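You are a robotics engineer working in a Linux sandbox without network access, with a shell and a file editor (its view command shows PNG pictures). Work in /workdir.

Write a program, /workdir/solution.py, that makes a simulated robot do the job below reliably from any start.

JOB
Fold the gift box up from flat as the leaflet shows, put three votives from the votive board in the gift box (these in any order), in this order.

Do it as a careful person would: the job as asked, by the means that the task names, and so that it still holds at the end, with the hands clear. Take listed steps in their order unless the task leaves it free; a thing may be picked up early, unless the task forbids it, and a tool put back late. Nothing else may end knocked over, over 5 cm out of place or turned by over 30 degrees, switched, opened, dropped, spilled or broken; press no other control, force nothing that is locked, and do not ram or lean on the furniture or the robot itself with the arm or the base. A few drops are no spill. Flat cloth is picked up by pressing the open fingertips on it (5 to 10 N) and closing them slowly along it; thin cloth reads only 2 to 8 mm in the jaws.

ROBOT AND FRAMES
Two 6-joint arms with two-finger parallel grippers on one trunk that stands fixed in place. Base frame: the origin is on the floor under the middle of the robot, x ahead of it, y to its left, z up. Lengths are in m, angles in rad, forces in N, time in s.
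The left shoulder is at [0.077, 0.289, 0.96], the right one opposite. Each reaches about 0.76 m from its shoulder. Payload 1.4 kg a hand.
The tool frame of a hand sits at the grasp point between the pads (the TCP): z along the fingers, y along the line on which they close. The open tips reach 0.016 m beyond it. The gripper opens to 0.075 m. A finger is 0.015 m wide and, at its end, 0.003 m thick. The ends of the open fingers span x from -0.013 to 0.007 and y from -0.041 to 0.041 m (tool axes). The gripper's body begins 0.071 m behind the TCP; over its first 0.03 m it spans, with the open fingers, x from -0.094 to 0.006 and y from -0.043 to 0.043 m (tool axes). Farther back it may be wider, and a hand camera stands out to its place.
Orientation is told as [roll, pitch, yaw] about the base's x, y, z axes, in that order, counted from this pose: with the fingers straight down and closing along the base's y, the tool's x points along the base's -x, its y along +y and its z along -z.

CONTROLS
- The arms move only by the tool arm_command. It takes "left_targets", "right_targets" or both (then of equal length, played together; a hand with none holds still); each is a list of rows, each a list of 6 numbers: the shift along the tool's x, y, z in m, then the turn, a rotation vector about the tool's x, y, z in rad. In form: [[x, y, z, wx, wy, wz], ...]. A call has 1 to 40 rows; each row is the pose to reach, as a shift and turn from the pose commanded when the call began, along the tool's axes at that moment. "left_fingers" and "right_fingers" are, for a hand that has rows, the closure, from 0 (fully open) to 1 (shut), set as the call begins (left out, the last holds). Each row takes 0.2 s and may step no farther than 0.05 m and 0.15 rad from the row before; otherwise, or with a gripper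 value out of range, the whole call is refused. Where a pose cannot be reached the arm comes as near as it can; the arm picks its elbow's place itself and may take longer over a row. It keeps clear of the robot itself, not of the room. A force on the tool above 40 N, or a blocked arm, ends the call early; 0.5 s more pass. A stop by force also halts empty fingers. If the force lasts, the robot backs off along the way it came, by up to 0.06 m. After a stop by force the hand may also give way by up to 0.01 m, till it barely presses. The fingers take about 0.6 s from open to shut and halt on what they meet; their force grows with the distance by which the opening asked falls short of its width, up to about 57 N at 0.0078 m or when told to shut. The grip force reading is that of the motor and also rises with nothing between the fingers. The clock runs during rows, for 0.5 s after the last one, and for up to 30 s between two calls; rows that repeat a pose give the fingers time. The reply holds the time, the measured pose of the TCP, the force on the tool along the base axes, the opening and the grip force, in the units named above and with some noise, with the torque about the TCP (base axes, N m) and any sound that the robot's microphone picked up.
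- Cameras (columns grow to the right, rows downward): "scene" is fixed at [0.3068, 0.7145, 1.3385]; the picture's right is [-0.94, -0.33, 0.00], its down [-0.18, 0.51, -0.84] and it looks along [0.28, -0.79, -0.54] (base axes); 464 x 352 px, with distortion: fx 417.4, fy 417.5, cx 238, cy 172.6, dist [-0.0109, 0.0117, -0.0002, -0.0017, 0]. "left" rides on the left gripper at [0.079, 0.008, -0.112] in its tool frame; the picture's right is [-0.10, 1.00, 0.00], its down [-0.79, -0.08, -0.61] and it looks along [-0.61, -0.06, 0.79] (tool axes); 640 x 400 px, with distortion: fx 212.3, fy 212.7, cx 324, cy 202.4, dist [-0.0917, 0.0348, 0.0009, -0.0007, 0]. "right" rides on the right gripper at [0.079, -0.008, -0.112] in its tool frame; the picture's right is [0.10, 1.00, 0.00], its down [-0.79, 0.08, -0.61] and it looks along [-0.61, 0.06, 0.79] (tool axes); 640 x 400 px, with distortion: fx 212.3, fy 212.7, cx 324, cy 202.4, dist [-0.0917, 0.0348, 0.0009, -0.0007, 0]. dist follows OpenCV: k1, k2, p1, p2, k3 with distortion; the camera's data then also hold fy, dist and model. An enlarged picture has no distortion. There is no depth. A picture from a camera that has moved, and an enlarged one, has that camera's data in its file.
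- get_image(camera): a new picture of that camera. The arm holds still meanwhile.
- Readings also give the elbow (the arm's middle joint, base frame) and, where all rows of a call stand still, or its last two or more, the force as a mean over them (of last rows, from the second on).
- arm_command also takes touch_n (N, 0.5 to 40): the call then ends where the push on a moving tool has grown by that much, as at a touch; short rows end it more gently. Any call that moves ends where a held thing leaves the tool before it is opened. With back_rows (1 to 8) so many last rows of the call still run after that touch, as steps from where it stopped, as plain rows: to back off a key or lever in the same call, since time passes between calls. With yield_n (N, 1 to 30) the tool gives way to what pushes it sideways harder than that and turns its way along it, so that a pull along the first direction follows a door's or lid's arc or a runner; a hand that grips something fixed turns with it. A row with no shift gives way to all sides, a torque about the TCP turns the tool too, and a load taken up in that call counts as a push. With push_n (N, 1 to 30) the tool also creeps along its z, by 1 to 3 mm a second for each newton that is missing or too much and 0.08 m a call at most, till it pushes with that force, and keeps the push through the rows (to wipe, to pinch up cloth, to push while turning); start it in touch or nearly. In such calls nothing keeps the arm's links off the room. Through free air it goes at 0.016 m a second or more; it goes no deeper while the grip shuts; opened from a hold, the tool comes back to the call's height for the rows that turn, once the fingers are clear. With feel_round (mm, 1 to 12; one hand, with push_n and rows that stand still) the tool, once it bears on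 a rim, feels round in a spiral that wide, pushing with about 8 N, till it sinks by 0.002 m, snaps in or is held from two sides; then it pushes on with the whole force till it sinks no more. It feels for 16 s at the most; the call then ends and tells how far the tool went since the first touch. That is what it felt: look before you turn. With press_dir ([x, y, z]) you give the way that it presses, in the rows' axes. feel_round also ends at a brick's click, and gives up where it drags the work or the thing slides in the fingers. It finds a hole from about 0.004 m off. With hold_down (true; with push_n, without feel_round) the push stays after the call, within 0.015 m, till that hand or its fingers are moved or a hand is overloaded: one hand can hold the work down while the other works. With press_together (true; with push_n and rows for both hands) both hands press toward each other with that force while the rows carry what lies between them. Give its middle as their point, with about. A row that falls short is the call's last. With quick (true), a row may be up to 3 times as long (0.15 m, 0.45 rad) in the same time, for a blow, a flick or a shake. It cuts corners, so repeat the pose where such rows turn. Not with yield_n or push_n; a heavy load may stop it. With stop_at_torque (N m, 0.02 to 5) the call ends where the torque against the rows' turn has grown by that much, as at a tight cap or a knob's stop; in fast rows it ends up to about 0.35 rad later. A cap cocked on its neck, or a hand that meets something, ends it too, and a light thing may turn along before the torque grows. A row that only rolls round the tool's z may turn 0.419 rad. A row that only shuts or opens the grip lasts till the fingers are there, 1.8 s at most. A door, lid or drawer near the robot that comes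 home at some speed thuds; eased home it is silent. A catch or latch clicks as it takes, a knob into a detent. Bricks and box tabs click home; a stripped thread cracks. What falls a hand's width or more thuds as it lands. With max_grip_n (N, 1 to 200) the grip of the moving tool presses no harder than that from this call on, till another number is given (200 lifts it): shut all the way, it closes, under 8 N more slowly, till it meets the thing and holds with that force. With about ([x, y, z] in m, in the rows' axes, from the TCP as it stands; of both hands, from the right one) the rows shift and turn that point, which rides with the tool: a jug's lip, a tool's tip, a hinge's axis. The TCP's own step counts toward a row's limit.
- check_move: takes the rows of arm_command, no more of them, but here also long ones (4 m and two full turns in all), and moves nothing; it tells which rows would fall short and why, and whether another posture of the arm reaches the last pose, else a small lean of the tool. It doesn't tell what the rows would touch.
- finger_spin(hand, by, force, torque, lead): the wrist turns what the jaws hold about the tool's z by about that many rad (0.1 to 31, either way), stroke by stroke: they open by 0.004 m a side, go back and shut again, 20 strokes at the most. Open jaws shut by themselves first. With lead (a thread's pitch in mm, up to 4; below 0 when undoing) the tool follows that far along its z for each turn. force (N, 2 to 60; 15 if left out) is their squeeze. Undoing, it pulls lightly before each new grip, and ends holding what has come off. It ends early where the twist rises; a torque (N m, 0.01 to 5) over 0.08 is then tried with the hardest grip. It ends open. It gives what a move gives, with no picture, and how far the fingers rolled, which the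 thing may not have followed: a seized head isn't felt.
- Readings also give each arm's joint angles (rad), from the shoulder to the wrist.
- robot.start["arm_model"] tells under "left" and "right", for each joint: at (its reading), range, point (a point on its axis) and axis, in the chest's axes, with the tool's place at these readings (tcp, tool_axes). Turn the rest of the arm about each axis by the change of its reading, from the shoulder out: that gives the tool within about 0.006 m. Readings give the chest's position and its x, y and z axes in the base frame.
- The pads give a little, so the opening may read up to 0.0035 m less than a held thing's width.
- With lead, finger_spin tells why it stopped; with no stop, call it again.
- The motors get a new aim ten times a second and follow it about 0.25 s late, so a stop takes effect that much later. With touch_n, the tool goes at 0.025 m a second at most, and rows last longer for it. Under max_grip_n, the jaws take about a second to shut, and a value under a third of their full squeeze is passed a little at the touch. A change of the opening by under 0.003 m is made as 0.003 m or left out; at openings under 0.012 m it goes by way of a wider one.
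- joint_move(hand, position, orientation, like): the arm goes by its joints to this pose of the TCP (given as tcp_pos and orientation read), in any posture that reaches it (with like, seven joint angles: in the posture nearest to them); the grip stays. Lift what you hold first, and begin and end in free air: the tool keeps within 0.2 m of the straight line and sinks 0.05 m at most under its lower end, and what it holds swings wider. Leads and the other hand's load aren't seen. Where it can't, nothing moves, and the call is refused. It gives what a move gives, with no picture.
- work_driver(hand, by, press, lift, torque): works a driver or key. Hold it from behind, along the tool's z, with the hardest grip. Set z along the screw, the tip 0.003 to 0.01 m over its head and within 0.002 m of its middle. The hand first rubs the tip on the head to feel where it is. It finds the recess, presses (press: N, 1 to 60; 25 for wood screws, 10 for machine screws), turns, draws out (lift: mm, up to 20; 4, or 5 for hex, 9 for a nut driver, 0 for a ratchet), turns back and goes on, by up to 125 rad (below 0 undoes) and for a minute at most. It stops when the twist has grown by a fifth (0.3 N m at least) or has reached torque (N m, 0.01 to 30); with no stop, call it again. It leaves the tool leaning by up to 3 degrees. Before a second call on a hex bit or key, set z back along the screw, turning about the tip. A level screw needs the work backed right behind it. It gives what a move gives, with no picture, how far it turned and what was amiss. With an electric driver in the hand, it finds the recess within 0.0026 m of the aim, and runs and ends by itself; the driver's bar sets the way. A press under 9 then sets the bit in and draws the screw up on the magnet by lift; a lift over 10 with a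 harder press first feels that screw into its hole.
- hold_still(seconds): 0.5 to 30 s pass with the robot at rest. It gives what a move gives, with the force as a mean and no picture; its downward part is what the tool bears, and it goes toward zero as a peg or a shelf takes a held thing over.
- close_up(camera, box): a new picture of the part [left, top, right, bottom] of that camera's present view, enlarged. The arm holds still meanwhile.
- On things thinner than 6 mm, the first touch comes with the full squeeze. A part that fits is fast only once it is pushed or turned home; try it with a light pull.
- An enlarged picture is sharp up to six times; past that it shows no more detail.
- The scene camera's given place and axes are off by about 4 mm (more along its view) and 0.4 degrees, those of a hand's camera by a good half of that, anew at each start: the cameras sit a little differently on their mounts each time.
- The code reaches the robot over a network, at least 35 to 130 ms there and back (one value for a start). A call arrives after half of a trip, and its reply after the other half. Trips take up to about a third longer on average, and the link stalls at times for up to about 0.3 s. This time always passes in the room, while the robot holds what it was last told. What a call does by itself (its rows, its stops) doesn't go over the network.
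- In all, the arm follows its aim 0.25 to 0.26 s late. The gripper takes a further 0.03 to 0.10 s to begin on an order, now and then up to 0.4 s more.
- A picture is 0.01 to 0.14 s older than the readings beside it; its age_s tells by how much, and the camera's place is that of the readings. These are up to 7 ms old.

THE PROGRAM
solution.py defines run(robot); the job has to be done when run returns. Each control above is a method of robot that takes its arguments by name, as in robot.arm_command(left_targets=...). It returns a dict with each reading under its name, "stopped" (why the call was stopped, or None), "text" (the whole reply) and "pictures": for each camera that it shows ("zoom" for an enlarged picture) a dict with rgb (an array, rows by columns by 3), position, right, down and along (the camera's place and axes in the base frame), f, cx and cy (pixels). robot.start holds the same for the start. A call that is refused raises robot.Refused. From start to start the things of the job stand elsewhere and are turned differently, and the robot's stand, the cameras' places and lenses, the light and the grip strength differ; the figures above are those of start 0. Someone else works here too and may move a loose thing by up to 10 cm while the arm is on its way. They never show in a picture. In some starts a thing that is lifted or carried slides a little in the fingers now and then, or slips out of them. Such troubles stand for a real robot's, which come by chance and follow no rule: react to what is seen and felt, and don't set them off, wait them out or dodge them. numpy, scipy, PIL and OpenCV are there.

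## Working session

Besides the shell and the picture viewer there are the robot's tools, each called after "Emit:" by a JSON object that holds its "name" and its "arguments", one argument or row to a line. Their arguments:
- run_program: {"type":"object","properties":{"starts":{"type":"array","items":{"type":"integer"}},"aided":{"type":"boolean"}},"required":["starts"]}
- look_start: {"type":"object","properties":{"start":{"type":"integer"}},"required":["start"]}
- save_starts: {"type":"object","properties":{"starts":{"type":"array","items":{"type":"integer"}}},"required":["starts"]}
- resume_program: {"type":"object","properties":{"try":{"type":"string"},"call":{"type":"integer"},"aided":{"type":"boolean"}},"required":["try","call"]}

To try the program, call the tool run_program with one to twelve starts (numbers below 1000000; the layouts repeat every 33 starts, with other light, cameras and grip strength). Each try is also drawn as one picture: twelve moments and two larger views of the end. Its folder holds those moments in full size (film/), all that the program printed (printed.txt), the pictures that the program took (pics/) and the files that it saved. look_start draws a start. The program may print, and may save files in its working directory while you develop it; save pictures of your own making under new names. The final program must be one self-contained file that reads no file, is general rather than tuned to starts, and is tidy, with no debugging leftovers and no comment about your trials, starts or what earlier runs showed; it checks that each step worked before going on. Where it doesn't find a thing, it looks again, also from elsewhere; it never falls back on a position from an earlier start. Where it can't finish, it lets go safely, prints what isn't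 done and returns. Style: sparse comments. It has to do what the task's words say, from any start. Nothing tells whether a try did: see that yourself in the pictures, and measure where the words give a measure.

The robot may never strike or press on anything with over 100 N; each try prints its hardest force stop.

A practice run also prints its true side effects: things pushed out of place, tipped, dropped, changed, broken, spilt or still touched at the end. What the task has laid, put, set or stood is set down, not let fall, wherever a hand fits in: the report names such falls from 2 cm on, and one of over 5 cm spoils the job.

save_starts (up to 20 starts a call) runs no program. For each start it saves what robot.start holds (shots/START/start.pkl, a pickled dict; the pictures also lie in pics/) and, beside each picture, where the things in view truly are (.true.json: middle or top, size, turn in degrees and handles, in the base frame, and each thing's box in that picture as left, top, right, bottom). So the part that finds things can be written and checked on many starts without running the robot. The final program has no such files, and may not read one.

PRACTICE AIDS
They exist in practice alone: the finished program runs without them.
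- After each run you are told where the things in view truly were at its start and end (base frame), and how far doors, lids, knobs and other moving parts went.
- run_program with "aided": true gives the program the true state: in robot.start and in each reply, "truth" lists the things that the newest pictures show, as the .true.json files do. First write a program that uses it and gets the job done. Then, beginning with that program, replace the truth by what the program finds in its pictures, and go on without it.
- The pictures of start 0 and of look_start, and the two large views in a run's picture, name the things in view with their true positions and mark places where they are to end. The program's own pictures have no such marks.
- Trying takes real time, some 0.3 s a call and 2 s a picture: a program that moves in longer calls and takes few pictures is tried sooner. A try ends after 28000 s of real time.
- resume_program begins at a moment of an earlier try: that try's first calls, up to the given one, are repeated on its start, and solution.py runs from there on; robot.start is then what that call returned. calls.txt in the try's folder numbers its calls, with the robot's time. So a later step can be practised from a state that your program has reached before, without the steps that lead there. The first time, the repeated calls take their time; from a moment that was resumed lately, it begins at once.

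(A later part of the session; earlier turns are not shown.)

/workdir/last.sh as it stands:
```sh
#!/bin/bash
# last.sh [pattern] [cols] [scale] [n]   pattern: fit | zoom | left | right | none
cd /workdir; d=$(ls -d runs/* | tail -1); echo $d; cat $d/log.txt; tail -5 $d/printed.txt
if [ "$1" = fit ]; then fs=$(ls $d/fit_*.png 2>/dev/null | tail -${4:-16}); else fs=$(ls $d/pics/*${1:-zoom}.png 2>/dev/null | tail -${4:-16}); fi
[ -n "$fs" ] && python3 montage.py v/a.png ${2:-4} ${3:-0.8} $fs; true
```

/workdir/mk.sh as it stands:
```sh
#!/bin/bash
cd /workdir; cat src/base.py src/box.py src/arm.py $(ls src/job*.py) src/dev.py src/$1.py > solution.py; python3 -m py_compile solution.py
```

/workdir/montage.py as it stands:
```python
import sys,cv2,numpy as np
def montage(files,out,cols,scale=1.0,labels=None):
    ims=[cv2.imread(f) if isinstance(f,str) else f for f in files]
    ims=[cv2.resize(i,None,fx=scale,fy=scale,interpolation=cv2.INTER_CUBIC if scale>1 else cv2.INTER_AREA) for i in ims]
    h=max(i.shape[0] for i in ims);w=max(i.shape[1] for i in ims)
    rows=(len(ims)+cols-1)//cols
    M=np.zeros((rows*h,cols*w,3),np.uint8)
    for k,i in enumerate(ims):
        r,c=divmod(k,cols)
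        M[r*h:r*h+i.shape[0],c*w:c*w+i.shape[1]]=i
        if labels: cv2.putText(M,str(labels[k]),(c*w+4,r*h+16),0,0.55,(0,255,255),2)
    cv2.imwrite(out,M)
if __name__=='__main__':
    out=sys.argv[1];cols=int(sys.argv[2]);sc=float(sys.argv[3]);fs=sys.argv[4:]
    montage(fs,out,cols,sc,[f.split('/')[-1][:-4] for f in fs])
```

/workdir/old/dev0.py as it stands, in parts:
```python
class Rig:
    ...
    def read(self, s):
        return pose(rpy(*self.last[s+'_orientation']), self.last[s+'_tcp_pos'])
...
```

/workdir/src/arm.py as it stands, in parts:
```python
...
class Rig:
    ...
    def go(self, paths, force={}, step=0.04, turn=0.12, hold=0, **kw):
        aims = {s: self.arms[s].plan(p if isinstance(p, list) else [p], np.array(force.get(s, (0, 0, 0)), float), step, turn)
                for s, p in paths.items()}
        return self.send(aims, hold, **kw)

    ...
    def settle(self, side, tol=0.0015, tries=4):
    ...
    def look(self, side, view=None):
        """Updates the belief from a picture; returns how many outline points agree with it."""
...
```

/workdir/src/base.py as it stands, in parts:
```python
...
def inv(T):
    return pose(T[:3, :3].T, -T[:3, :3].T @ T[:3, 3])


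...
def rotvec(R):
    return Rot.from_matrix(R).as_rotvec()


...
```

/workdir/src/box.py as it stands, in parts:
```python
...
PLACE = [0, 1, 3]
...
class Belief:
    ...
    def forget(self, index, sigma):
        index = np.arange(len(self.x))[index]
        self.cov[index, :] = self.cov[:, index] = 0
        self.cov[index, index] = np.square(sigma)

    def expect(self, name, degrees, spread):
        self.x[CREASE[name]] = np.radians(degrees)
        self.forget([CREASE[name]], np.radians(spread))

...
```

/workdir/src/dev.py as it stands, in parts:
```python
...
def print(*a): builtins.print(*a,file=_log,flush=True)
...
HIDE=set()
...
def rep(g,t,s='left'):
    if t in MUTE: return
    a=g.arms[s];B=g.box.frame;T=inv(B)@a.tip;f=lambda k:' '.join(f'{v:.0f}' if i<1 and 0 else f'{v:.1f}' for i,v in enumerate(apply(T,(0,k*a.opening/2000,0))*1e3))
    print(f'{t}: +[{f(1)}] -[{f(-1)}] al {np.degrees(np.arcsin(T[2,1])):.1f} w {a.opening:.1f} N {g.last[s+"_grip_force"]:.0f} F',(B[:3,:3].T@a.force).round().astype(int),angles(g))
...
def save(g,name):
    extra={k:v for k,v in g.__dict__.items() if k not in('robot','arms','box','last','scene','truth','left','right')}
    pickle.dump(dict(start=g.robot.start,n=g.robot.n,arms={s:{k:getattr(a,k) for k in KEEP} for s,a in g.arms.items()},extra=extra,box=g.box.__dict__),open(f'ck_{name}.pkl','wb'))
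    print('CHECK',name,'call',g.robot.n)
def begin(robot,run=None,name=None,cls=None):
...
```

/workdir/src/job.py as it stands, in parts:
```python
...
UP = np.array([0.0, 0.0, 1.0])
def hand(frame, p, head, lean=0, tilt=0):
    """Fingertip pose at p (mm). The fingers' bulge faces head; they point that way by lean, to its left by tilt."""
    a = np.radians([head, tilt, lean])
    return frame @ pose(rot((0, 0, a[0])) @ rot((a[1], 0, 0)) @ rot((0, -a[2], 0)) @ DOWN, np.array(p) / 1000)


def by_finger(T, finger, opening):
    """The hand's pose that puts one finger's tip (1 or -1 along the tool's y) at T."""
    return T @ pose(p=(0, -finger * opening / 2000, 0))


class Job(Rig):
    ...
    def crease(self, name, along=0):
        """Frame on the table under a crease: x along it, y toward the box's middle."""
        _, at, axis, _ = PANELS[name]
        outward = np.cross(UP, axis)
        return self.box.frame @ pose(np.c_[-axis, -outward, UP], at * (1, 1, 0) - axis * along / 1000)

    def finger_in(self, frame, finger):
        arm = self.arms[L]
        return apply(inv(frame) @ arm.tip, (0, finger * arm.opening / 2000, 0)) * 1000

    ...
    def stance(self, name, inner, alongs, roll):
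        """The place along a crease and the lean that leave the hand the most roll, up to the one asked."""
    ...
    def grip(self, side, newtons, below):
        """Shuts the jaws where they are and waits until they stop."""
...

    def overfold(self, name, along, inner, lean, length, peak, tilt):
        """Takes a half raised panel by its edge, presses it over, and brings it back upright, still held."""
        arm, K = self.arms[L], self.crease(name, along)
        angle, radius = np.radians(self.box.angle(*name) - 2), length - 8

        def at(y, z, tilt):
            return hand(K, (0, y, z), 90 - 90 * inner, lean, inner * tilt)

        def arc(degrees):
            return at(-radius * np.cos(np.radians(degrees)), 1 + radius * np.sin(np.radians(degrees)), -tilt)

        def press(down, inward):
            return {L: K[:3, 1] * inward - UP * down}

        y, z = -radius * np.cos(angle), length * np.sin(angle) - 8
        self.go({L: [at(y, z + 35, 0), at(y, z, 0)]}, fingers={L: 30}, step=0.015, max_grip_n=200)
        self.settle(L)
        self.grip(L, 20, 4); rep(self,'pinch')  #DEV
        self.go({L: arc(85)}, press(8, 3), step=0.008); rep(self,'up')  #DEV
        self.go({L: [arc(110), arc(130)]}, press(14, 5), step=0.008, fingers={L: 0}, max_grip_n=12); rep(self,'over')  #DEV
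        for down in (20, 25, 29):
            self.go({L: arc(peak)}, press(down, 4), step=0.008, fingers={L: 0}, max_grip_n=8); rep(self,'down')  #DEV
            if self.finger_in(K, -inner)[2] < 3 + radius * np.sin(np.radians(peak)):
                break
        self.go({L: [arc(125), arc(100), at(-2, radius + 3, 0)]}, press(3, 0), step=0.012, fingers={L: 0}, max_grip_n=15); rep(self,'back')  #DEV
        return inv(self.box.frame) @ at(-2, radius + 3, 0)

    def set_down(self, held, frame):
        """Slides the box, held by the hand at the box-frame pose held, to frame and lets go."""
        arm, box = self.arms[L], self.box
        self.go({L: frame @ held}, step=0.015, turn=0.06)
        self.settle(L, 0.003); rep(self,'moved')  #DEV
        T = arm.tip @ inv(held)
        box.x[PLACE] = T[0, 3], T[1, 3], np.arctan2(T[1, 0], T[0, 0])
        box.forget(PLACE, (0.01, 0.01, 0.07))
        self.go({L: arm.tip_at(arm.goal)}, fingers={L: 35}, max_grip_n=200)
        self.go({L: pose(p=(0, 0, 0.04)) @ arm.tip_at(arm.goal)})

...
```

```bash
cd /workdir && ./last.sh zoom 2 1
```

```text
runs/064_start12
ear90: +[-101.1 -25.7 25.5] -[-101.1 -25.7 25.5] al 0.6 w 0.0 N 34 F [-2  1  0] bw=76 fw=90 lbe=66 lfe=101 box 0.379 0.189 -96
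ear140: +[-68.2 -52.7 23.1] -[-68.2 -52.7 23.1] al 4.4 w 0.0 N 35 F [-3  2 -1] bw=76 fw=90 lbe=66 lfe=172 box 0.379 0.189 -96
ear90: +[-99.6 18.6 22.2] -[-99.6 18.6 22.2] al 1.2 w 0.0 N 34 F [-2  2 -1] bw=76 fw=90 lbe=104 lfe=88 box 0.379 0.189 -96
ear140: +[-74.3 47.5 25.7] -[-74.3 47.5 25.7] al -3.3 w 0.0 N 34 F [ 0 -2  0] bw=70 fw=90 lbe=161 lfe=88 box 0.379 0.189 -96
lifted: +[47.8 -61.3 48.3] -[47.8 -58.9 48.3] al 0.4 w 2.4 N 33 F [-1  0 -1] bw=69 fw=79 lbe=82 lfe=88 box 0.374 0.188 -95 t12
under: +[-201.5 -6.2 5.3] -[-201.5 -6.2 5.3] al -29.7 w 0.0 N 34 F [-4  3 -1] bw=69 fw=79 lbe=82 lfe=88 liw=1 low=3 lwt=2 box 0.374 0.180 -96 t12
down: +[52.6 -63.7 20.8] -[52.6 -61.3 20.8] al 1.0 w 2.4 N 33 F [ 5 -2  2] bw=69 fw=91 lbe=82 lfe=88 liw=5 low=9 lwt=6 box 0.376 0.180 -96 t1
held: +[56.9 -67.3 13.4] -[56.8 -64.9 13.4] al 1.4 w 2.4 N 32 F [ 2 -1 21] bw=69 fw=91 lbe=82 lfe=88 liw=5 low=8 lwt=6 box 0.376 0.179 -96
landed: +[-198.8 -6.2 6.4] -[-198.8 -6.2 6.4] al -30.4 w 0.0 N 33 F [-4  3 -2] bw=69 fw=91 lbe=82 lfe=88 liw=5 low=8 lwt=6 box 0.376 0.179 -96
CHECK under call 309
58: +[-167.5 -6.8 61.9] -[-167.5 -6.8 61.9] al -29.3 w 0.0 N 34 F [-4  2  1] bw=69 fw=91 lbe=82 lfe=88 liw=13 low=32 lwt=14 box 0.376 0.179 -96
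38: +[-181.6 -8.2 50.8] -[-143.2 -7.8 72.7] al -29.7 w 44.2 N 0 F [-4  2  0] bw=69 fw=91 lbe=82 lfe=88 liw=8 low=52 lwt=11 box 0.376 0.180 -96
3: +[-139.3 -12.1 53.8] -[-101.5 -11.3 76.8] al -31.2 w 44.2 N 0 F [-2  3  0] bw=69 fw=91 lbe=87 lfe=89 liw=5 low=84 lwt=8 box 0.376 0.180 -96
CHECK up call 312
5: -2,75: +[-125.4 -13.2 55.9] -[-87.4 -12.4 78.6] al -30.9 w 44.2 N 0 F [-5  3  1] bw=69 fw=91 lbe=92 lfe=90 liw=8 low=90 lwt=13 box 0.376 0.180 -96
15: -7,75: +[-120.1 -13.3 54.2] -[-82.2 -12.3 76.9] al -30.9 w 44.2 N 0 F [-5  3  1] bw=69 fw=91 lbe=93 lfe=91 liw=12 low=91 lwt=21 box 0.376 0.180 -96
30: -12,72: +[-115.8 -13.1 51.1] -[-77.8 -12.1 73.7] al -30.7 w 44.2 N 0 F [-4  2  2] bw=69 fw=91 lbe=94 lfe=91 liw=12 low=91 lwt=32 box 0.376 0.180 -96
45: -16,69: +[-112.0 -12.4 46.6] -[-73.9 -11.7 69.0] al -30.4 w 44.2 N 0 F [-3  1  2] bw=69 fw=91 lbe=97 lfe=91 liw=12 low=91 lwt=45 box 0.376 0.180 -96
60: -20,64: +[-109.8 -12.0 41.2] -[-71.3 -11.5 63.4] al -30.0 w 44.4 N 1 F [-1  0  5] bw=70 fw=91 lbe=101 lfe=91 liw=12 low=90 lwt=58 box 0.376 0.180 -96
75: -21,59: +[-109.6 -11.9 36.2] -[-71.0 -11.3 58.4] al -29.9 w 44.6 N 2 F [1 0 8] bw=70 fw=91 lbe=101 lfe=91 liw=25 low=90 lwt=57 box 0.376 0.180 -96
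90: -22,54: +[-109.6 -12.1 32.0] -[-71.1 -11.5 54.2] al -29.9 w 44.4 N 2 F [-2  0 11] bw=70 fw=91 lbe=99 lfe=93 liw=46 low=91 lwt=51 box 0.376 0.180 -96
100: -21,50: +[-110.4 -12.2 26.8] -[-71.7 -11.6 48.9] al -29.7 w 44.6 N 3 F [-1  1 10] bw=69 fw=91 lbe=96 lfe=98 liw=75 low=91 lwt=40 box 0.376 0.180 -96
CHECK c2 call 321
```

```bash
cd /workdir && cat src/e26.py src/e27.py; cat runs/058*/log.txt; ls runs/05[0-9]*/ck* runs/06*/ck*
```

```text
def run(robot):
    g=begin(robot,'052','ears');robot=g.robot;HIDE.update(["rbe","rfe"])
    sync(g);name=('outer',-1);K=g.crease(name,10);arm=g.arms[L]
    er,ez=g.rim(name);print('rim',er,ez)
    def at(r,z,gam,w): return by_finger(hand(K,(0,-r+3,z),180,0,-gam),-1,w)
    def F(i,d): return K[:3,1]*i-UP*d
    z0=max(ez-15,4)
    g.fly(L,at(er+20,ez+40,20,0),fingers={L:0},max_grip_n=10)
    g.go({L:at(er+15,z0,20,0)},step=0.012);g.settle(L);rep(g,'start')
    for r,z,gam,w,fi,fd in ((er-3,z0,20,0,1,0),(92,26,20,0,1,-1),(68,46,20,0,1,-1),(43,62,20,0,1,0),(15,72,25,42,1,0),(-12,70,25,42,1,1),(-20,64,25,42,1,3),(-22,57,25,42,1,5),(-22,50,22,30,2,7),(-20,42,15,25,2,8)):
        g.push([at(r,z,gam,w)],F(fi,fd),fingers={L:w},max_grip_n=200);rep(g,f'{r:.0f},{z:.0f}')
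        if z in(57,42): zoom(g,K[:3,3]+(0,0,.05),100)
    save(g,'over')
    for w,gam,N in((16,5,15),(10,0,35)):
        g.push([at(2-w,30,gam,w)],F(1,8),fingers={L:w-8},max_grip_n=N,hold=4);rep(g,f'w{w}')
    zoom(g,K[:3,3]+(0,0,.05),100)
    save(g,'shut')
def run(robot):
    g=begin(robot,'054','shut');robot=g.robot;HIDE.update(["rbe","rfe"])
    name=('outer',-1);K=g.crease(name,10);arm=g.arms[L]
    def at(r,z,gam,w): return by_finger(hand(K,(0,-r,z),180,0,-gam),-1,w)
    def F(i,d): return K[:3,1]*i-UP*d
    g.push([at(-18,30,0,16)],F(2,2),fingers={L:16},max_grip_n=200,hold=2);rep(g,'loose')
    g.push([at(-18,10,0,16)],F(2,4));rep(g,'deep')
    g.push([at(-13,10,0,10)],F(1,2),fingers={L:0},max_grip_n=200,hold=6);rep(g,'squeeze')
    g.push([at(-13,10,0,10)],F(1,20),hold=2);rep(g,'down')
    tips(g,L,120)
    g.push([at(-18,12,0,16)],F(2,2),fingers={L:16},max_grip_n=200,hold=2);rep(g,'loose')
    g.push([at(-16,38,0,16)],F(2,0));rep(g,'up')
    for gam in (-15,-30,-40):
        a=np.radians(-gam);w=11*np.cos(a)+22*np.sin(a)
        g.push([at(-14,38,gam,w)],F(1,3),fingers={L:w});rep(g,f'g{gam}')
    for d in (12,20,28):
        g.push([at(-14,34,gam,w)],F(1,d),hold=1);rep(g,f'p{d}')
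    zoom(g,K[:3,3]+(0,0,.05),100)
    g.push([at(-14,34,gam,w)],F(1,d),fingers={L:0},max_grip_n=40,hold=5);rep(g,f'p{d}')
    zoom(g,K[:3,3]+(0,0,.05),100)
  look#267 r 90 0.393 0.190 0.743 -95.7 w-=86 e--=-9 e-+=-9 w+=83 e+-=-2 e++=-11 | T bw=80 fw=81 lbe=-3 lfe=-8 box 0.385 0.188 -96
gripped: +[45.5 -60.3 18.1] -[45.5 -57.9 18.1] al 0.2 w 2.4 N 32 F [ 2 -2  1] bw=80 fw=90 lbe=-3 lfe=-8 box 0.379 0.189 -96
held: +[50.4 -64.2 12.1] -[50.4 -61.8 12.1] al 0.5 w 2.4 N 33 F [-1  0 19] bw=80 fw=90 lbe=-3 lfe=-8 box 0.379 0.189 -96
ear45: +[-129.7 -41.6 26.4] -[-129.7 -41.6 26.4] al 0.6 w 0.0 N 34 F [ 0 -3  0] bw=80 fw=90 lbe=-3 lfe=47 box 0.379 0.189 -96
ear90: +[-102.2 -24.9 25.7] -[-102.2 -24.9 25.7] al 0.5 w 0.0 N 33 F [-2  1  0] bw=80 fw=90 lbe=-3 lfe=99 box 0.379 0.189 -96
ear115: +[-84.1 -35.8 23.0] -[-84.1 -35.8 23.0] al 2.6 w 0.0 N 34 F [-2  1 -1] bw=80 fw=90 lbe=-3 lfe=134 box 0.379 0.189 -96
ear45: +[-130.4 38.8 20.4] -[-130.4 38.8 20.4] al 0.0 w 0.0 N 34 F [-2  4 -1] bw=93 fw=92 lbe=30 lfe=68 box 0.379 0.189 -96 t2
ear90: +[-102.6 19.6 20.3] -[-102.6 19.6 20.3] al 1.1 w 0.0 N 34 F [-2  3 -1] bw=79 fw=90 lbe=99 lfe=68 box 0.379 0.189 -96
ear115: +[-85.1 28.3 23.0] -[-85.1 28.3 23.0] al -0.7 w 0.0 N 34 F [-2  3 -1] bw=77 fw=90 lbe=131 lfe=68 box 0.379 0.189 -96
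CHECK ears call 286
free: +[45.4 -60.0 18.0] -[45.4 -57.6 17.9] al 0.5 w 2.4 N 32 F [ 3 -1  1] bw=76 fw=90 lbe=66 lfe=68 box 0.379 0.189 -95
lifted: +[46.5 -60.7 56.0] -[46.5 -58.3 56.0] al 0.2 w 2.4 N 33 F [-1  1 -2] bw=76 fw=74 lbe=65 lfe=68 box 0.377 0.186 -96 t16
under: +[-203.4 -13.5 6.4] -[-203.4 -13.5 6.4] al -24.6 w 0.0 N 34 F [-3  2 -2] bw=76 fw=76 lbe=65 lfe=68 liw=2 low=4 lwt=2 box 0.377 0.180 -96 t15
down: +[49.7 -61.8 17.7] -[49.7 -59.4 17.7] al 1.0 w 2.4 N 32 F [11 -3 11] bw=76 fw=91 lbe=65 lfe=68 liw=5 low=5 lwt=6 box 0.379 0.181 -96
held: +[54.4 -65.5 13.1] -[54.4 -63.1 13.0] al 1.3 w 2.4 N 32 F [ 4 -1 22] bw=76 fw=91 lbe=65 lfe=68 liw=5 low=5 lwt=6 box 0.379 0.181 -96
CHECK under call 303
88,27: +[-197.9 -12.7 24.4] -[-197.9 -12.7 24.4] al -24.1 w 0.0 N 34 F [-6  3 -1] bw=76 fw=90 lbe=65 lfe=68 liw=12 low=6 lwt=14 box 0.379 0.181 -96
70,48: +[-176.7 -13.0 45.9] -[-176.7 -13.0 45.9] al -24.2 w 0.0 N 33 F [-3  3 -1] bw=76 fw=90 lbe=65 lfe=68 liw=14 low=6 lwt=42 box 0.379 0.181 -96
45,66: +[-149.7 -14.7 64.6] -[-149.7 -14.7 64.6] al -20.1 w 0.0 N 34 F [-2  2  0] bw=76 fw=90 lbe=65 lfe=68 liw=9 low=4 lwt=71 box 0.379 0.181 -96
20,76: +[-116.5 -16.3 74.5] -[-116.5 -16.3 74.5] al -21.5 w 0.0 N 34 F [-1  2  0] bw=76 fw=90 lbe=65 lfe=68 lwt=33 box 0.379 0.181 -96
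-5,78: +[-125.0 -18.0 63.4] -[-87.8 -17.6 78.4] al -21.9 w 40.1 N 0 F [0 2 0] bw=76 fw=90 lbe=65 lfe=68 lwt=33 box 0.379 0.181 -96
-18,70: +[-111.5 -19.0 54.1] -[-74.3 -18.9 69.1] al -21.9 w 40.1 N 0 F [-1  1 -1] bw=76 fw=90 lbe=65 lfe=68 lwt=33 box 0.379 0.181 -96
-25,58: +[-106.7 -16.0 39.6] -[-69.5 -16.1 54.4] al -21.6 w 40.1 N 0 F [-1 -1  2] bw=76 fw=91 lbe=65 lfe=73 lwt=33 box 0.379 0.181 -96
-25,50: +[-106.7 -17.8 28.6] -[-74.3 -18.0 39.2] al -18.1 w 34.1 N 0 F [ 0 -1  2] bw=76 fw=91 lbe=65 lfe=76 lwt=33 box 0.379 0.181 -96
-22,41: +[-107.2 -18.9 20.7] -[-79.7 -19.1 26.6] al -12.0 w 28.1 N 0 F [-1  2  0] bw=76 fw=90 lbe=65 lfe=75 lwt=33 box 0.379 0.181 -96
CHECK over call 314
w18: +[-99.5 -21.7 13.4] -[-89.5 -21.6 14.3] al -4.9 w 10.1 N 0 F [-1  0  2] bw=78 fw=90 lbe=65 lfe=82 lwt=33 box 0.379 0.180 -96
w10: +[-94.9 -21.1 13.9] -[-92.5 -21.1 13.9] al -1.0 w 2.4 N 38 F [ 1  1 -2] bw=78 fw=91 lbe=65 lfe=89 lwt=33 box 0.379 0.180 -96
CHECK shut call 317
runs/051_start12/ck_walls.pkl
runs/052_start12/ck_ears.pkl
runs/052_start12/ck_flap.pkl
runs/053_start12/ck_over.pkl
runs/054_start12/ck_over.pkl
runs/054_start12/ck_shut.pkl
runs/056_start12/ck_over.pkl
runs/056_start12/ck_shut.pkl
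runs/057_start12/ck_over.pkl
runs/057_start12/ck_shut.pkl
runs/058_start12/ck_ears.pkl
runs/058_start12/ck_over.pkl
runs/058_start12/ck_shut.pkl
runs/058_start12/ck_under.pkl
runs/059_start12/ck_over.pkl
runs/059_start12/ck_shut.pkl
runs/059_start12/ck_under.pkl
runs/060_start12/ck_over.pkl
runs/060_start12/ck_shut.pkl
runs/060_start12/ck_under.pkl
runs/061_start12/ck_bent.pkl
runs/061_start12/ck_under.pkl
runs/062_start12/ck_bent.pkl
runs/062_start12/ck_over.pkl
runs/062_start12/ck_shut.pkl
runs/062_start12/ck_under.pkl
runs/063_start12/ck_c2.pkl
runs/063_start12/ck_up.pkl
runs/064_start12/ck_c2.pkl
runs/064_start12/ck_under.pkl
runs/064_start12/ck_up.pkl
```

```bash
cd /workdir && cat src/e25.py src/e24.py; cat runs/051*/log.txt | tail -32
```

```text
def run(robot):
    g=begin(robot,'051','walls');robot=g.robot;HIDE.update(["rbe","rfe"]);MUTE.update(['hover','press','open','off','shut'])
    B=g.box.frame;name=('top',-1)
    for i in range(2):
        g.fly(L,hand(g.box.frame,(-180,0,75),90,3))
        g.stroke(name,5,-1,3,32,10)
        for k in ('top','inner'): g.box.expect((k,-1),g.box.angle(k,-1)+4,5)
        g.go({L:hand(g.box.frame,(-200,-30,70),90,10)});g.look(L)
    save(g,'flap')
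    g.hold();zoom(g,g.box.frame[:3,3]+(0,0,.05),150)
    for s in (-1,1):
        g.tuck_ear(s,-1)
    g.fly(L,hand(g.box.frame,(-200,-30,80),90,10));g.look(L);zoom(g,g.box.frame[:3,3]+(0,0,.05),150);rep(g,'R',R)
    save(g,'ears')
def run(robot):
    g=begin(robot,'046','rcal');robot=g.robot;HIDE.update(["fw","lfe","rfe"]);QUIET[0]=True;MUTE.update(['hover','press','open','off','shut'])
    g.go({R:hand(g.box.frame,(220,-60,130),172,33)})
    g.fly(L,hand(g.box.frame,(-40,-40,100),0,0))
    g.set_down(g.take_wall(-1,-20),pose(rot((0,0,np.radians(-62))),(0.405,0.19,g.box.x[2])))
    g.go({L:hand(g.box.frame,(-70,65,90),5,10)});g.look(L)
    F=pose(rot((0,0,np.radians(-95))),(0.395,0.19,g.box.x[2]))
    g.raise_wall(1,F);print(angles(g));save(g,'walls')
back: +[-41.2 60.7 43.4] -[-41.2 58.1 43.4] al 0.2 w 2.6 N 15 F [-3 -1  0] bw=71 box 0.394 0.178 -62 t19
moved: +[-11.0 74.4 48.0] -[-12.5 72.3 48.0] al -0.1 w 2.6 N 16 F [-1 -2  1] bw=68 low=1 box 0.390 0.186 -96 t21
stroke 63 40 3 15
pinch: +[-39.7 77.3 40.7] -[-39.6 71.8 40.8] al -0.6 w 5.5 N 22 F [1 1 5] bw=67 box 0.379 0.182 -94
up: +[-42.6 30.5 32.0] -[-42.5 28.1 31.6] al 8.4 w 2.4 N 18 F [0 3 7] bw=98 box 0.358 0.187 -94
over: +[-47.0 -11.5 17.9] -[-47.0 -14.1 17.6] al 6.6 w 2.6 N 11 F [ 0  4 10] bw=97 box 0.317 0.193 -94
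down: +[-50.3 -36.5 0.6] -[-50.2 -39.4 0.4] al 3.5 w 2.9 N 9 F [ 0  3 19] bw=94 box 0.294 0.197 -93
back: +[-38.6 61.0 42.7] -[-38.6 58.4 42.7] al 0.6 w 2.6 N 15 F [ 0 -1  0] bw=70 box 0.385 0.179 -95 t20
moved: +[-44.8 63.5 48.4] -[-44.9 60.9 48.4] al -0.3 w 2.6 N 15 F [ 0 -3 -1] bw=66 box 0.390 0.185 -95 t23
stroke 63 40 3 15
pinch: +[-41.4 76.9 38.7] -[-41.4 70.7 38.8] al -0.8 w 6.2 N 23 F [0 0 7] bw=68 box 0.377 0.186 -93
up: +[-45.5 28.5 33.3] -[-45.4 26.1 32.9] al 8.1 w 2.4 N 23 F [-1  2  8] bw=98 box 0.354 0.192 -93
over: +[-46.7 4.7 27.1] -[-46.7 1.9 26.6] al 10.2 w 2.9 N 13 F [-2  5 12] bw=102 box 0.337 0.193 -93
down: +[-52.9 -39.2 0.4] -[-52.8 -42.1 0.2] al 3.4 w 2.9 N 11 F [ 1  2 18] bw=94 box 0.288 0.202 -93
back: +[-39.0 60.0 41.4] -[-39.0 57.4 41.4] al 0.5 w 2.6 N 15 F [ 0 -2  0] bw=70 box 0.382 0.183 -94 t19
moved: +[-39.9 66.8 48.3] -[-39.9 64.2 48.3] al -0.1 w 2.6 N 15 F [-1 -2  0] bw=66 box 0.389 0.184 -95 t23
stroke 63 40 3 15
pinch: +[-40.6 79.8 40.5] -[-40.5 74.3 40.5] al -0.1 w 5.5 N 21 F [ 2 -1  4] bw=63 box 0.374 0.185 -95
up: +[-40.1 40.8 39.6] -[-40.1 38.5 39.2] al 10.7 w 2.4 N 18 F [1 2 9] bw=101 box 0.368 0.187 -95
over: +[-40.9 20.2 30.4] -[-41.0 13.4 28.8] al 13.2 w 7.0 N 15 F [ 1  5 11] bw=126 box 0.368 0.187 -95
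down: +[-42.6 8.8 19.2] -[-42.7 -1.0 17.0] al 12.1 w 10.1 N 12 F [ 1  2 24] bw=141 lbe=-6 rbe=-6 box 0.367 0.187 -95
back: +[-39.7 62.4 42.4] -[-39.7 59.8 42.4] al 0.5 w 2.6 N 14 F [-1 -2  1] bw=87 box 0.380 0.184 -95 t2
moved: +[-42.3 68.0 49.1] -[-42.3 65.4 49.2] al -0.2 w 2.6 N 13 F [ 0 -2  0] bw=84 box 0.386 0.186 -95 t6
stroke 77 40 3 15
pinch: +[-40.7 62.4 43.2] -[-40.7 59.8 43.3] al -1.6 w 2.6 N 19 F [ 0 -2  3] bw=85 box 0.384 0.187 -95
up: +[-40.5 42.4 41.0] -[-40.5 40.0 40.5] al 10.8 w 2.4 N 19 F [0 2 9] bw=103 box 0.381 0.187 -95
over: +[-42.0 12.1 26.1] -[-42.0 4.1 24.4] al 11.6 w 8.2 N 11 F [ 2  5 13] bw=140 lbe=-5 rbe=-5 box 0.377 0.188 -95
down: +[-43.2 5.0 19.3] -[-43.2 -3.0 17.7] al 11.5 w 8.2 N 12 F [ 1  2 25] bw=144 lbe=-12 rbe=-12 box 0.376 0.189 -95
back: +[-38.3 60.0 41.8] -[-38.3 57.4 41.8] al 0.2 w 2.6 N 11 F [-2 -2  0] bw=89 lbe=-3 rbe=-3 box 0.385 0.184 -96
moved: +[-42.6 60.4 46.0] -[-42.6 57.8 46.1] al -0.4 w 2.6 N 11 F [ 0  0 -1] bw=87 lbe=-3 rbe=-3 box 0.384 0.187 -96 t2
bw=80 lbe=-3 rbe=-3 box 0.385 0.188 -96
CHECK walls call 264
```

```bash
cd /workdir
python3 - <<'EOF'
import re
s=open('src/job.py').read()
a=s.index('    def overfold');b=s.index('    def set_down')
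s=s[:a]+'''    def overfold(self, name, along, inner, lean, tilt):
        """Takes a half raised wall by its edge and presses it flat onto the base, so that it springs back upright."""
        arm, K = self.arms[L], self.crease(name, along)
        angle = np.radians(self.box.angle(*name) - 2)

        def at(y, z, tilt):
            return hand(K, (0, y, z), 90 - 90 * inner, lean, inner * tilt)

        def arc(degrees, tilt=tilt):
            return at(-45 * np.cos(np.radians(degrees)), 1 + 45 * np.sin(np.radians(degrees)), -tilt)

        def press(down, inward):
            return {L: K[:3, 1] * inward - UP * down}

        y, z = -45 * np.cos(angle), 53 * np.sin(angle) - 8
        self.go({L: [at(y, z + 35, 0), at(y, z, 0)]}, fingers={L: 30}, step=0.015, max_grip_n=200)
        self.settle(L)
        self.grip(L, 25, 4); rep(self,'pinch')  #DEV
        self.go({L: arc(86, 0)}, press(6, 1), step=0.008); rep(self,'up')  #DEV
        self.go({L: arc(90, 5)}, press(20, 1), step=0.008); rep(self,'90')  #DEV
        self.go({L: arc(110)}, press(22, 4), step=0.006); rep(self,'110')  #DEV
        self.go({L: arc(130)}, press(22, 4), step=0.006, fingers={L: 0}, max_grip_n=12); rep(self,'130')  #DEV
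        self.go({L: arc(150)}, press(22, 3), step=0.006, fingers={L: 0}, max_grip_n=8); rep(self,'150')  #DEV
        y = self.finger_in(K, -inner)[1]
        self.go({L: by_finger(at(y, 17, 0), -inner, 22)}, press(20, 2), fingers={L: 22}, max_grip_n=200); rep(self,'open')  #DEV
        self.go({L: by_finger(at(y + 2, 4, 0), -inner, 22)}, press(18, 1), step=0.006); rep(self,'flat')  #DEV
        self.go({L: by_finger(at(y + 2, 10, 0), -inner, 22)}, press(8, 0), fingers={L: 0}, max_grip_n=10)
        self.go({L: [at(y - 8, 30, 0), at(y - 25, 45, 0), at(-15, 50, 0), at(-15, 75, 0)]}, step=0.012); rep(self,'off')  #DEV

'''+s[b:]
open('src/job.py','w').write(s)
EOF
cat > src/e31.py <<'EOF'
def run(robot):
    g=begin(robot,'051','walls');robot=g.robot;HIDE.update(["rbe","rfe"]);box=g.box
    for s in (1,-1):
        name=('wall',s)
        along,lean,roll=g.stance(name,-s,[-s*u for u in (-40,-65,-85,0,40)],15)
        print(along,lean,roll)
        g.overfold(name,along,-s,lean,roll)
        box.expect(name,90,8);box.forget(PLACE,(.01,.01,.07))
        g.go({L: hand(box.frame, (-70, s * 65, 90), 5, 10)});g.look(L)
    save(g,'walls')
EOF
./mk.sh e31
```

```text
(no output)
```

Emit:
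{"name": "resume_program", "arguments": {
  "try": "064_start12",
  "call": 264,
  "aided": true
}}

```text
start 12: the program ran to its end; ended at 413 s after 31 calls; force stops 0; side effects: none; picture: runs/065_start12/film.png
truly, at the start (base frame, m): gift box middle [0.442, 0.194, 0.741], turned -88.0 degrees; votive middle [0.404, -0.104, 0.769], turned -88.0 degrees; gift box inside top [0.446, 0.194, 0.743], turned -88.0 degrees; votive middle [0.578, -0.098, 0.769], turned -88.0 degrees; votive middle [0.491, -0.101, 0.769], turned -88.0 degrees; gift box front wall middle [0.359, 0.191, 0.741], turned to -0.0 degrees (shut 90.0, open 0.0); gift box right front ear middle [0.365, 0.066, 0.741], turned to -0.0 degrees (shut 90.0, open 0.0); gift box left front ear middle [0.355, 0.315, 0.741], turned to -0.0 degrees (shut 90.0, open 0.0); gift box right outer wall middle [0.447, 0.064, 0.741], turned to 0.0 degrees (shut 90.0, open 0.0); gift box right wall top middle [0.449, 0.034, 0.741], turned to -0.0 degrees (shut 90.0, open 0.0); gift box left outer wall middle [0.436, 0.324, 0.741], turned to 0.0 degrees (shut 90.0, open 0.0); gift box right inner wall middle [0.45, 0.005, 0.741], turned to -0.0 degrees (shut 90.0, open 0.0); gift box left wall top middle [0.435, 0.354, 0.741], turned to -0.0 degrees (shut 90.0, open 0.0); gift box back wall middle [0.525, 0.198, 0.741], turned to -0.0 degrees (shut 90.0, open 0.0); gift box left inner wall middle [0.434, 0.383, 0.741], turned to -0.0 degrees (shut 90.0, open 0.0); gift box right back ear middle [0.529, 0.073, 0.741], turned to -0.0 degrees (shut 90.0, open 0.0)
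truly, at the end (base frame, m): gift box middle [0.486, 0.195, 0.741], turned -100.0 degrees; votive middle [0.404, -0.104, 0.769], turned -88.0 degrees; gift box inside top [0.49, 0.195, 0.743], turned -100.0 degrees; votive middle [0.578, -0.098, 0.769], turned -88.0 degrees; votive middle [0.491, -0.101, 0.769], turned -88.0 degrees; gift box front wall middle [0.428, 0.206, 0.768], turned to 83.0 degrees (shut 90.0, open 0.0); gift box left front ear middle [0.447, 0.329, 0.766], turned to -6.1 degrees (shut 90.0, open 0.0); gift box right front ear middle [0.404, 0.083, 0.766], turned to -6.1 degrees (shut 90.0, open 0.0); gift box right inner wall middle [0.454, 0.009, 0.742], turned to 0.8 degrees (shut 90.0, open 0.0); gift box left outer wall middle [0.509, 0.323, 0.742], turned to 0.0 degrees (shut 90.0, open 0.0); gift box right wall top middle [0.459, 0.038, 0.742], turned to 0.6 degrees (shut 90.0, open 0.0); gift box left wall top middle [0.514, 0.353, 0.742], turned to 0.4 degrees (shut 90.0, open 0.0); votive board middle [0.491, -0.101, 0.743], turned -88.0 degrees; gift box right outer wall middle [0.464, 0.067, 0.742], turned to 0.0 degrees (shut 90.0, open 0.0); gift box left inner wall middle [0.519, 0.382, 0.742], turned to 0.4 degrees (shut 90.0, open 0.0); gift box back wall middle [0.55, 0.184, 0.767], turned to 72.4 degrees (shut 90.0, open 0.0)
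truly, parts that move: gift box front wall turns from 90 (shut) to 0 (open) degrees: -0 at the start, -0 to 106.2 on the way, 83 at the end; gift box right front ear turns from 90 (shut) to 0 (open) degrees: -0 at the start, -8.8 to -0 on the way, -6.1 at the end; gift box left front ear turns from 90 (shut) to 0 (open) degrees: -0 at the start, -7.7 to -0 on the way, -6.1 at the end; gift box right outer wall turns from 90 (shut) to 0 (open) degrees: 0 at the start, 0 to 0.3 on the way, 0 at the end; gift box right wall top turns from 90 (shut) to 0 (open) degrees: -0 at the start, -0 to 1 on the way, 0.6 at the end; gift box left outer wall turns from 90 (shut) to 0 (open) degrees: 0 at the start, 0 to 0.9 on the way, 0 at the end; gift box right inner wall turns from 90 (shut) to 0 (open) degrees: -0 at the start, -0 to 1 on the way, 0.8 at the end; gift box left wall top turns from 90 (shut) to 0 (open) degrees: -0 at the start, -0.1 to 0.6 on the way, 0.4 at the end
```

```bash
cd /workdir && ./last.sh fit 2 1
```

```text
runs/065_start12
40 3 15
pinch: +[-41.6 59.9 45.2] -[-41.5 57.7 45.2] al -0.8 w 2.2 N 27 F [1 0 4] bw=88 fw=81 lbe=-3 lfe=-8 box 0.385 0.188 -96
up: +[-41.0 58.7 45.2] -[-40.9 56.5 45.3] al -0.5 w 2.2 N 27 F [2 3 7] bw=89 fw=81 lbe=-3 lfe=-8 box 0.385 0.188 -96
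90: +[-39.1 50.1 43.3] -[-39.1 47.9 43.2] al 3.7 w 2.2 N 28 F [-1  2 19] bw=95 fw=81 lbe=-3 lfe=-8 box 0.385 0.188 -96
110: +[-40.1 16.5 26.3] -[-40.2 9.2 25.0] al 9.8 w 7.4 N 26 F [ 0  5 14] bw=139 fw=81 lbe=-5 lfe=-8 box 0.384 0.188 -96
130: +[-39.7 14.0 23.5] -[-39.8 6.2 22.0] al 11.4 w 7.9 N 13 F [ 0  6 16] bw=143 fw=81 lbe=-12 lfe=-8 box 0.383 0.188 -96
150: +[-40.3 10.8 18.7] -[-40.4 2.8 16.8] al 12.9 w 8.2 N 11 F [ 1  2 24] bw=147 fw=81 lbe=-21 lfe=-8 box 0.383 0.188 -96
open: +[-40.4 17.4 13.4] -[-40.4 -4.4 13.0] al 1.0 w 21.8 N 7 F [ 0  3 16] bw=127 fw=80 lbe=-7 lfe=-8 box 0.360 0.192 -95
flat: +[-37.4 14.3 1.3] -[-37.5 -6.3 0.8] al 1.4 w 20.6 N 0 F [ 2  1 20] bw=94 fw=80 lbe=-7 lfe=-8 box 0.347 0.191 -94
off: +[-36.0 69.2 68.6] -[-36.0 66.6 68.6] al -0.8 w 2.6 N 14 F [ 0 -1 -1] bw=73 fw=80 lbe=-7 lfe=-8 box 0.397 0.186 -96 t16
  look#278 l 0 0.352 0.192 0.743 -90.2 w-=86 e--=-9 e-+=-9 w+=88~8 e+-=-1 e++=-11 | T bw=73 fw=80 lbe=-7 lfe=-8 box 0.401 0.217 -91 t17
-40 3 15
pinch: +[-34.1 -104.0 29.2] -[-34.1 -104.0 29.2] al -9.6 w 0.0 N 6 F [ 0 -1  0] bw=72 fw=70 lbe=-7 lfe=-6 box 0.388 0.215 -90
up: +[-34.1 -73.1 31.1] -[-34.1 -73.1 31.1] al -3.5 w 0.0 N 6 F [ 0  0 -1] bw=72 fw=70 lbe=-7 lfe=-6 box 0.398 0.213 -91
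90: +[-34.1 -68.6 18.4] -[-34.1 -68.6 18.4] al -7.1 w 0.0 N 6 F [ 1 -3  0] bw=72 fw=76 lbe=-7 lfe=-6 box 0.406 0.212 -91
110: +[-24.7 3.6 7.0] -[-24.7 3.6 7.0] al -5.1 w 0.0 N 7 F [ 0 -2  1] bw=72 fw=86 lbe=-7 lfe=-6 box 0.471 0.197 -99
130: +[-25.2 9.4 -0.2] -[-25.2 9.4 -0.2] al -6.8 w 0.0 N 7 F [ 0 -3  3] bw=72 fw=88 lbe=-7 lfe=-6 box 0.481 0.196 -100
150: +[-25.0 9.8 -0.8] -[-25.0 9.8 -0.8] al -8.8 w 0.0 N 7 F [ 1 -4 11] bw=72 fw=87 lbe=-7 lfe=-6 box 0.484 0.196 -100
open: +[-26.1 9.1 -0.3] -[-26.4 -12.4 1.4] al -4.6 w 21.6 N 0 F [ 2 -1 13] bw=72 fw=83 lbe=-7 lfe=-6 box 0.486 0.195 -100
flat: +[-26.3 8.8 -1.3] -[-26.3 -12.7 0.4] al -4.6 w 21.6 N 0 F [ 3 -4 23] bw=72 fw=83 lbe=-7 lfe=-6 box 0.486 0.195 -100
off: +[-41.0 -71.6 74.2] -[-41.0 -71.6 74.2] al 0.1 w 0.0 N 0 F [-1 -1 -1] bw=72 fw=83 lfe=-6 box 0.486 0.195 -100
  look#295 l 171 0.493 0.198 0.743 -99.6 w-=97~3 e--=-9 e-+=-9 w+=78~2 e+-=-1 e++=-11 | T bw=72 fw=83 lfe=-6 box 0.486 0.195 -100
CHECK walls call 295
```

```bash
cd /workdir && python3 - <<'EOF'
s=open('src/job.py').read()
a=s.index("        y = self.finger_in(K, -inner)[1]\n        self.go({L: by_finger(at(y, 17");b=s.index('    def set_down')
s=s[:a]+'''        for down, degrees, t in ((26, 155, 10), (30, 160, 5), (33, 165, 0), (36, 168, 0)):
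            r = self.go({L: arc(degrees, t)}, press(down, 2), step=0.006, turn=0.05, hold=1); rep(self,f'p{down}')  #DEV
            print(np.linalg.norm(arm.sent[:3,3]-arm.read[:3,3]).round(3),np.linalg.norm(rotvec(arm.sent[:3,:3].T@arm.read[:3,:3])).round(2))  #DEV
            if r["stopped"]:
                break
        self.go({L: [arc(125), arc(100), at(-2, 48, 0)]}, press(3, 0), step=0.012, fingers={L: 0}, max_grip_n=15); rep(self,'back')  #DEV
        return inv(self.box.frame) @ at(-2, 48, 0)

'''+s[b:]
open('src/job.py','w').write(s)
EOF
cat > src/e31.py <<'EOF'
def run(robot):
    g=begin(robot,'051','walls');robot=g.robot;HIDE.update(["rbe","rfe"]);box=g.box;MUTE.update(['pinch','up','90','110','moved'])
    F=box.frame
    for s in (1,-1):
        name=('wall',s)
        along,lean,roll=g.stance(name,-s,[-s*u for u in (-40,-65,-85,0,40)],15)
        print(along,lean,roll)
        g.set_down(g.overfold(name,along,-s,lean,roll),F)
        box.expect(name,90,8);box.forget(PLACE,(.01,.01,.07))
        for e in(-1,1): box.expect(('ear',s,e),-15,10)
        g.go({L: hand(box.frame, (-70, s * 65, 90), 5, 10)});g.look(L)
    save(g,'walls')
EOF
./mk.sh e31
```

```text
(no output)
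```

Emit:
{"name": "resume_program", "arguments": {
  "try": "065_start12",
  "call": 264,
  "aided": true
}}

```text
start 12: the program ran to its end; ended at 434 s after 50 calls; force stops 2, the hardest at 48 N; side effects: none; picture: runs/066_start12/film.png
truly, at the start (base frame, m): gift box middle [0.442, 0.194, 0.741], turned -88.0 degrees; votive middle [0.404, -0.104, 0.769], turned -88.0 degrees; gift box inside top [0.446, 0.194, 0.743], turned -88.0 degrees; votive middle [0.578, -0.098, 0.769], turned -88.0 degrees; votive middle [0.491, -0.101, 0.769], turned -88.0 degrees; gift box front wall middle [0.359, 0.191, 0.741], turned to -0.0 degrees (shut 90.0, open 0.0); gift box right front ear middle [0.365, 0.066, 0.741], turned to -0.0 degrees (shut 90.0, open 0.0); gift box left front ear middle [0.355, 0.315, 0.741], turned to -0.0 degrees (shut 90.0, open 0.0); gift box right outer wall middle [0.447, 0.064, 0.741], turned to 0.0 degrees (shut 90.0, open 0.0); gift box right wall top middle [0.449, 0.034, 0.741], turned to -0.0 degrees (shut 90.0, open 0.0); gift box left outer wall middle [0.436, 0.324, 0.741], turned to 0.0 degrees (shut 90.0, open 0.0); gift box right inner wall middle [0.45, 0.005, 0.741], turned to -0.0 degrees (shut 90.0, open 0.0); gift box left wall top middle [0.435, 0.354, 0.741], turned to -0.0 degrees (shut 90.0, open 0.0); gift box back wall middle [0.525, 0.198, 0.741], turned to -0.0 degrees (shut 90.0, open 0.0); gift box left inner wall middle [0.434, 0.383, 0.741], turned to -0.0 degrees (shut 90.0, open 0.0); gift box right back ear middle [0.529, 0.073, 0.741], turned to -0.0 degrees (shut 90.0, open 0.0)
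truly, at the end (base frame, m): gift box middle [0.383, 0.186, 0.742], turned -96.0 degrees; votive middle [0.404, -0.104, 0.769], turned -88.0 degrees; gift box inside top [0.387, 0.185, 0.743], turned -96.0 degrees; votive middle [0.578, -0.098, 0.769], turned -88.0 degrees; votive middle [0.491, -0.101, 0.769], turned -88.0 degrees; gift box left front ear middle [0.326, 0.313, 0.767], turned to -33.9 degrees (shut 90.0, open 0.0); gift box front wall middle [0.327, 0.192, 0.768], turned to 90.3 degrees (shut 90.0, open 0.0); gift box left outer wall middle [0.397, 0.315, 0.742], turned to 0.1 degrees (shut 90.0, open 0.0); gift box left wall top middle [0.4, 0.345, 0.742], turned to -0.0 degrees (shut 90.0, open 0.0); gift box right inner wall middle [0.363, -0.002, 0.742], turned to -0.0 degrees (shut 90.0, open 0.0); gift box back wall middle [0.437, 0.18, 0.768], turned to 95.0 degrees (shut 90.0, open 0.0); gift box left back ear middle [0.466, 0.296, 0.768], turned to -40.5 degrees (shut 90.0, open 0.0); gift box right front ear middle [0.3, 0.074, 0.767], turned to -33.8 degrees (shut 90.0, open 0.0); gift box left inner wall middle [0.403, 0.374, 0.742], turned to 0.0 degrees (shut 90.0, open 0.0); gift box right wall top middle [0.366, 0.027, 0.741], turned to 0.0 degrees (shut 90.0, open 0.0); gift box right outer wall middle [0.369, 0.056, 0.742], turned to -0.0 degrees (shut 90.0, open 0.0)
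truly, parts that move: gift box front wall turns from 90 (shut) to 0 (open) degrees: -0 at the start, -0 to 160 on the way, 90.3 at the end; gift box right front ear turns from 90 (shut) to 0 (open) degrees: -0 at the start, -71.3 to -0 on the way, -33.8 at the end; gift box left front ear turns from 90 (shut) to 0 (open) degrees: -0 at the start, -71.3 to -0 on the way, -33.9 at the end; gift box right outer wall turns from 90 (shut) to 0 (open) degrees: 0 at the start, 0 to 0 on the way, -0 at the end; gift box right wall top turns from 90 (shut) to 0 (open) degrees: -0 at the start, -0 to -0 on the way, 0 at the end; gift box left outer wall turns from 90 (shut) to 0 (open) degrees: 0 at the start, 0 to 0.4 on the way, 0.1 at the end; gift box right inner wall turns from 90 (shut) to 0 (open) degrees: -0 at the start, -0 to -0 on the way, -0 at the end; gift box left wall top turns from 90 (shut) to 0 (open) degrees: -0 at the start, -0 to -0 on the way, -0 at the end
```

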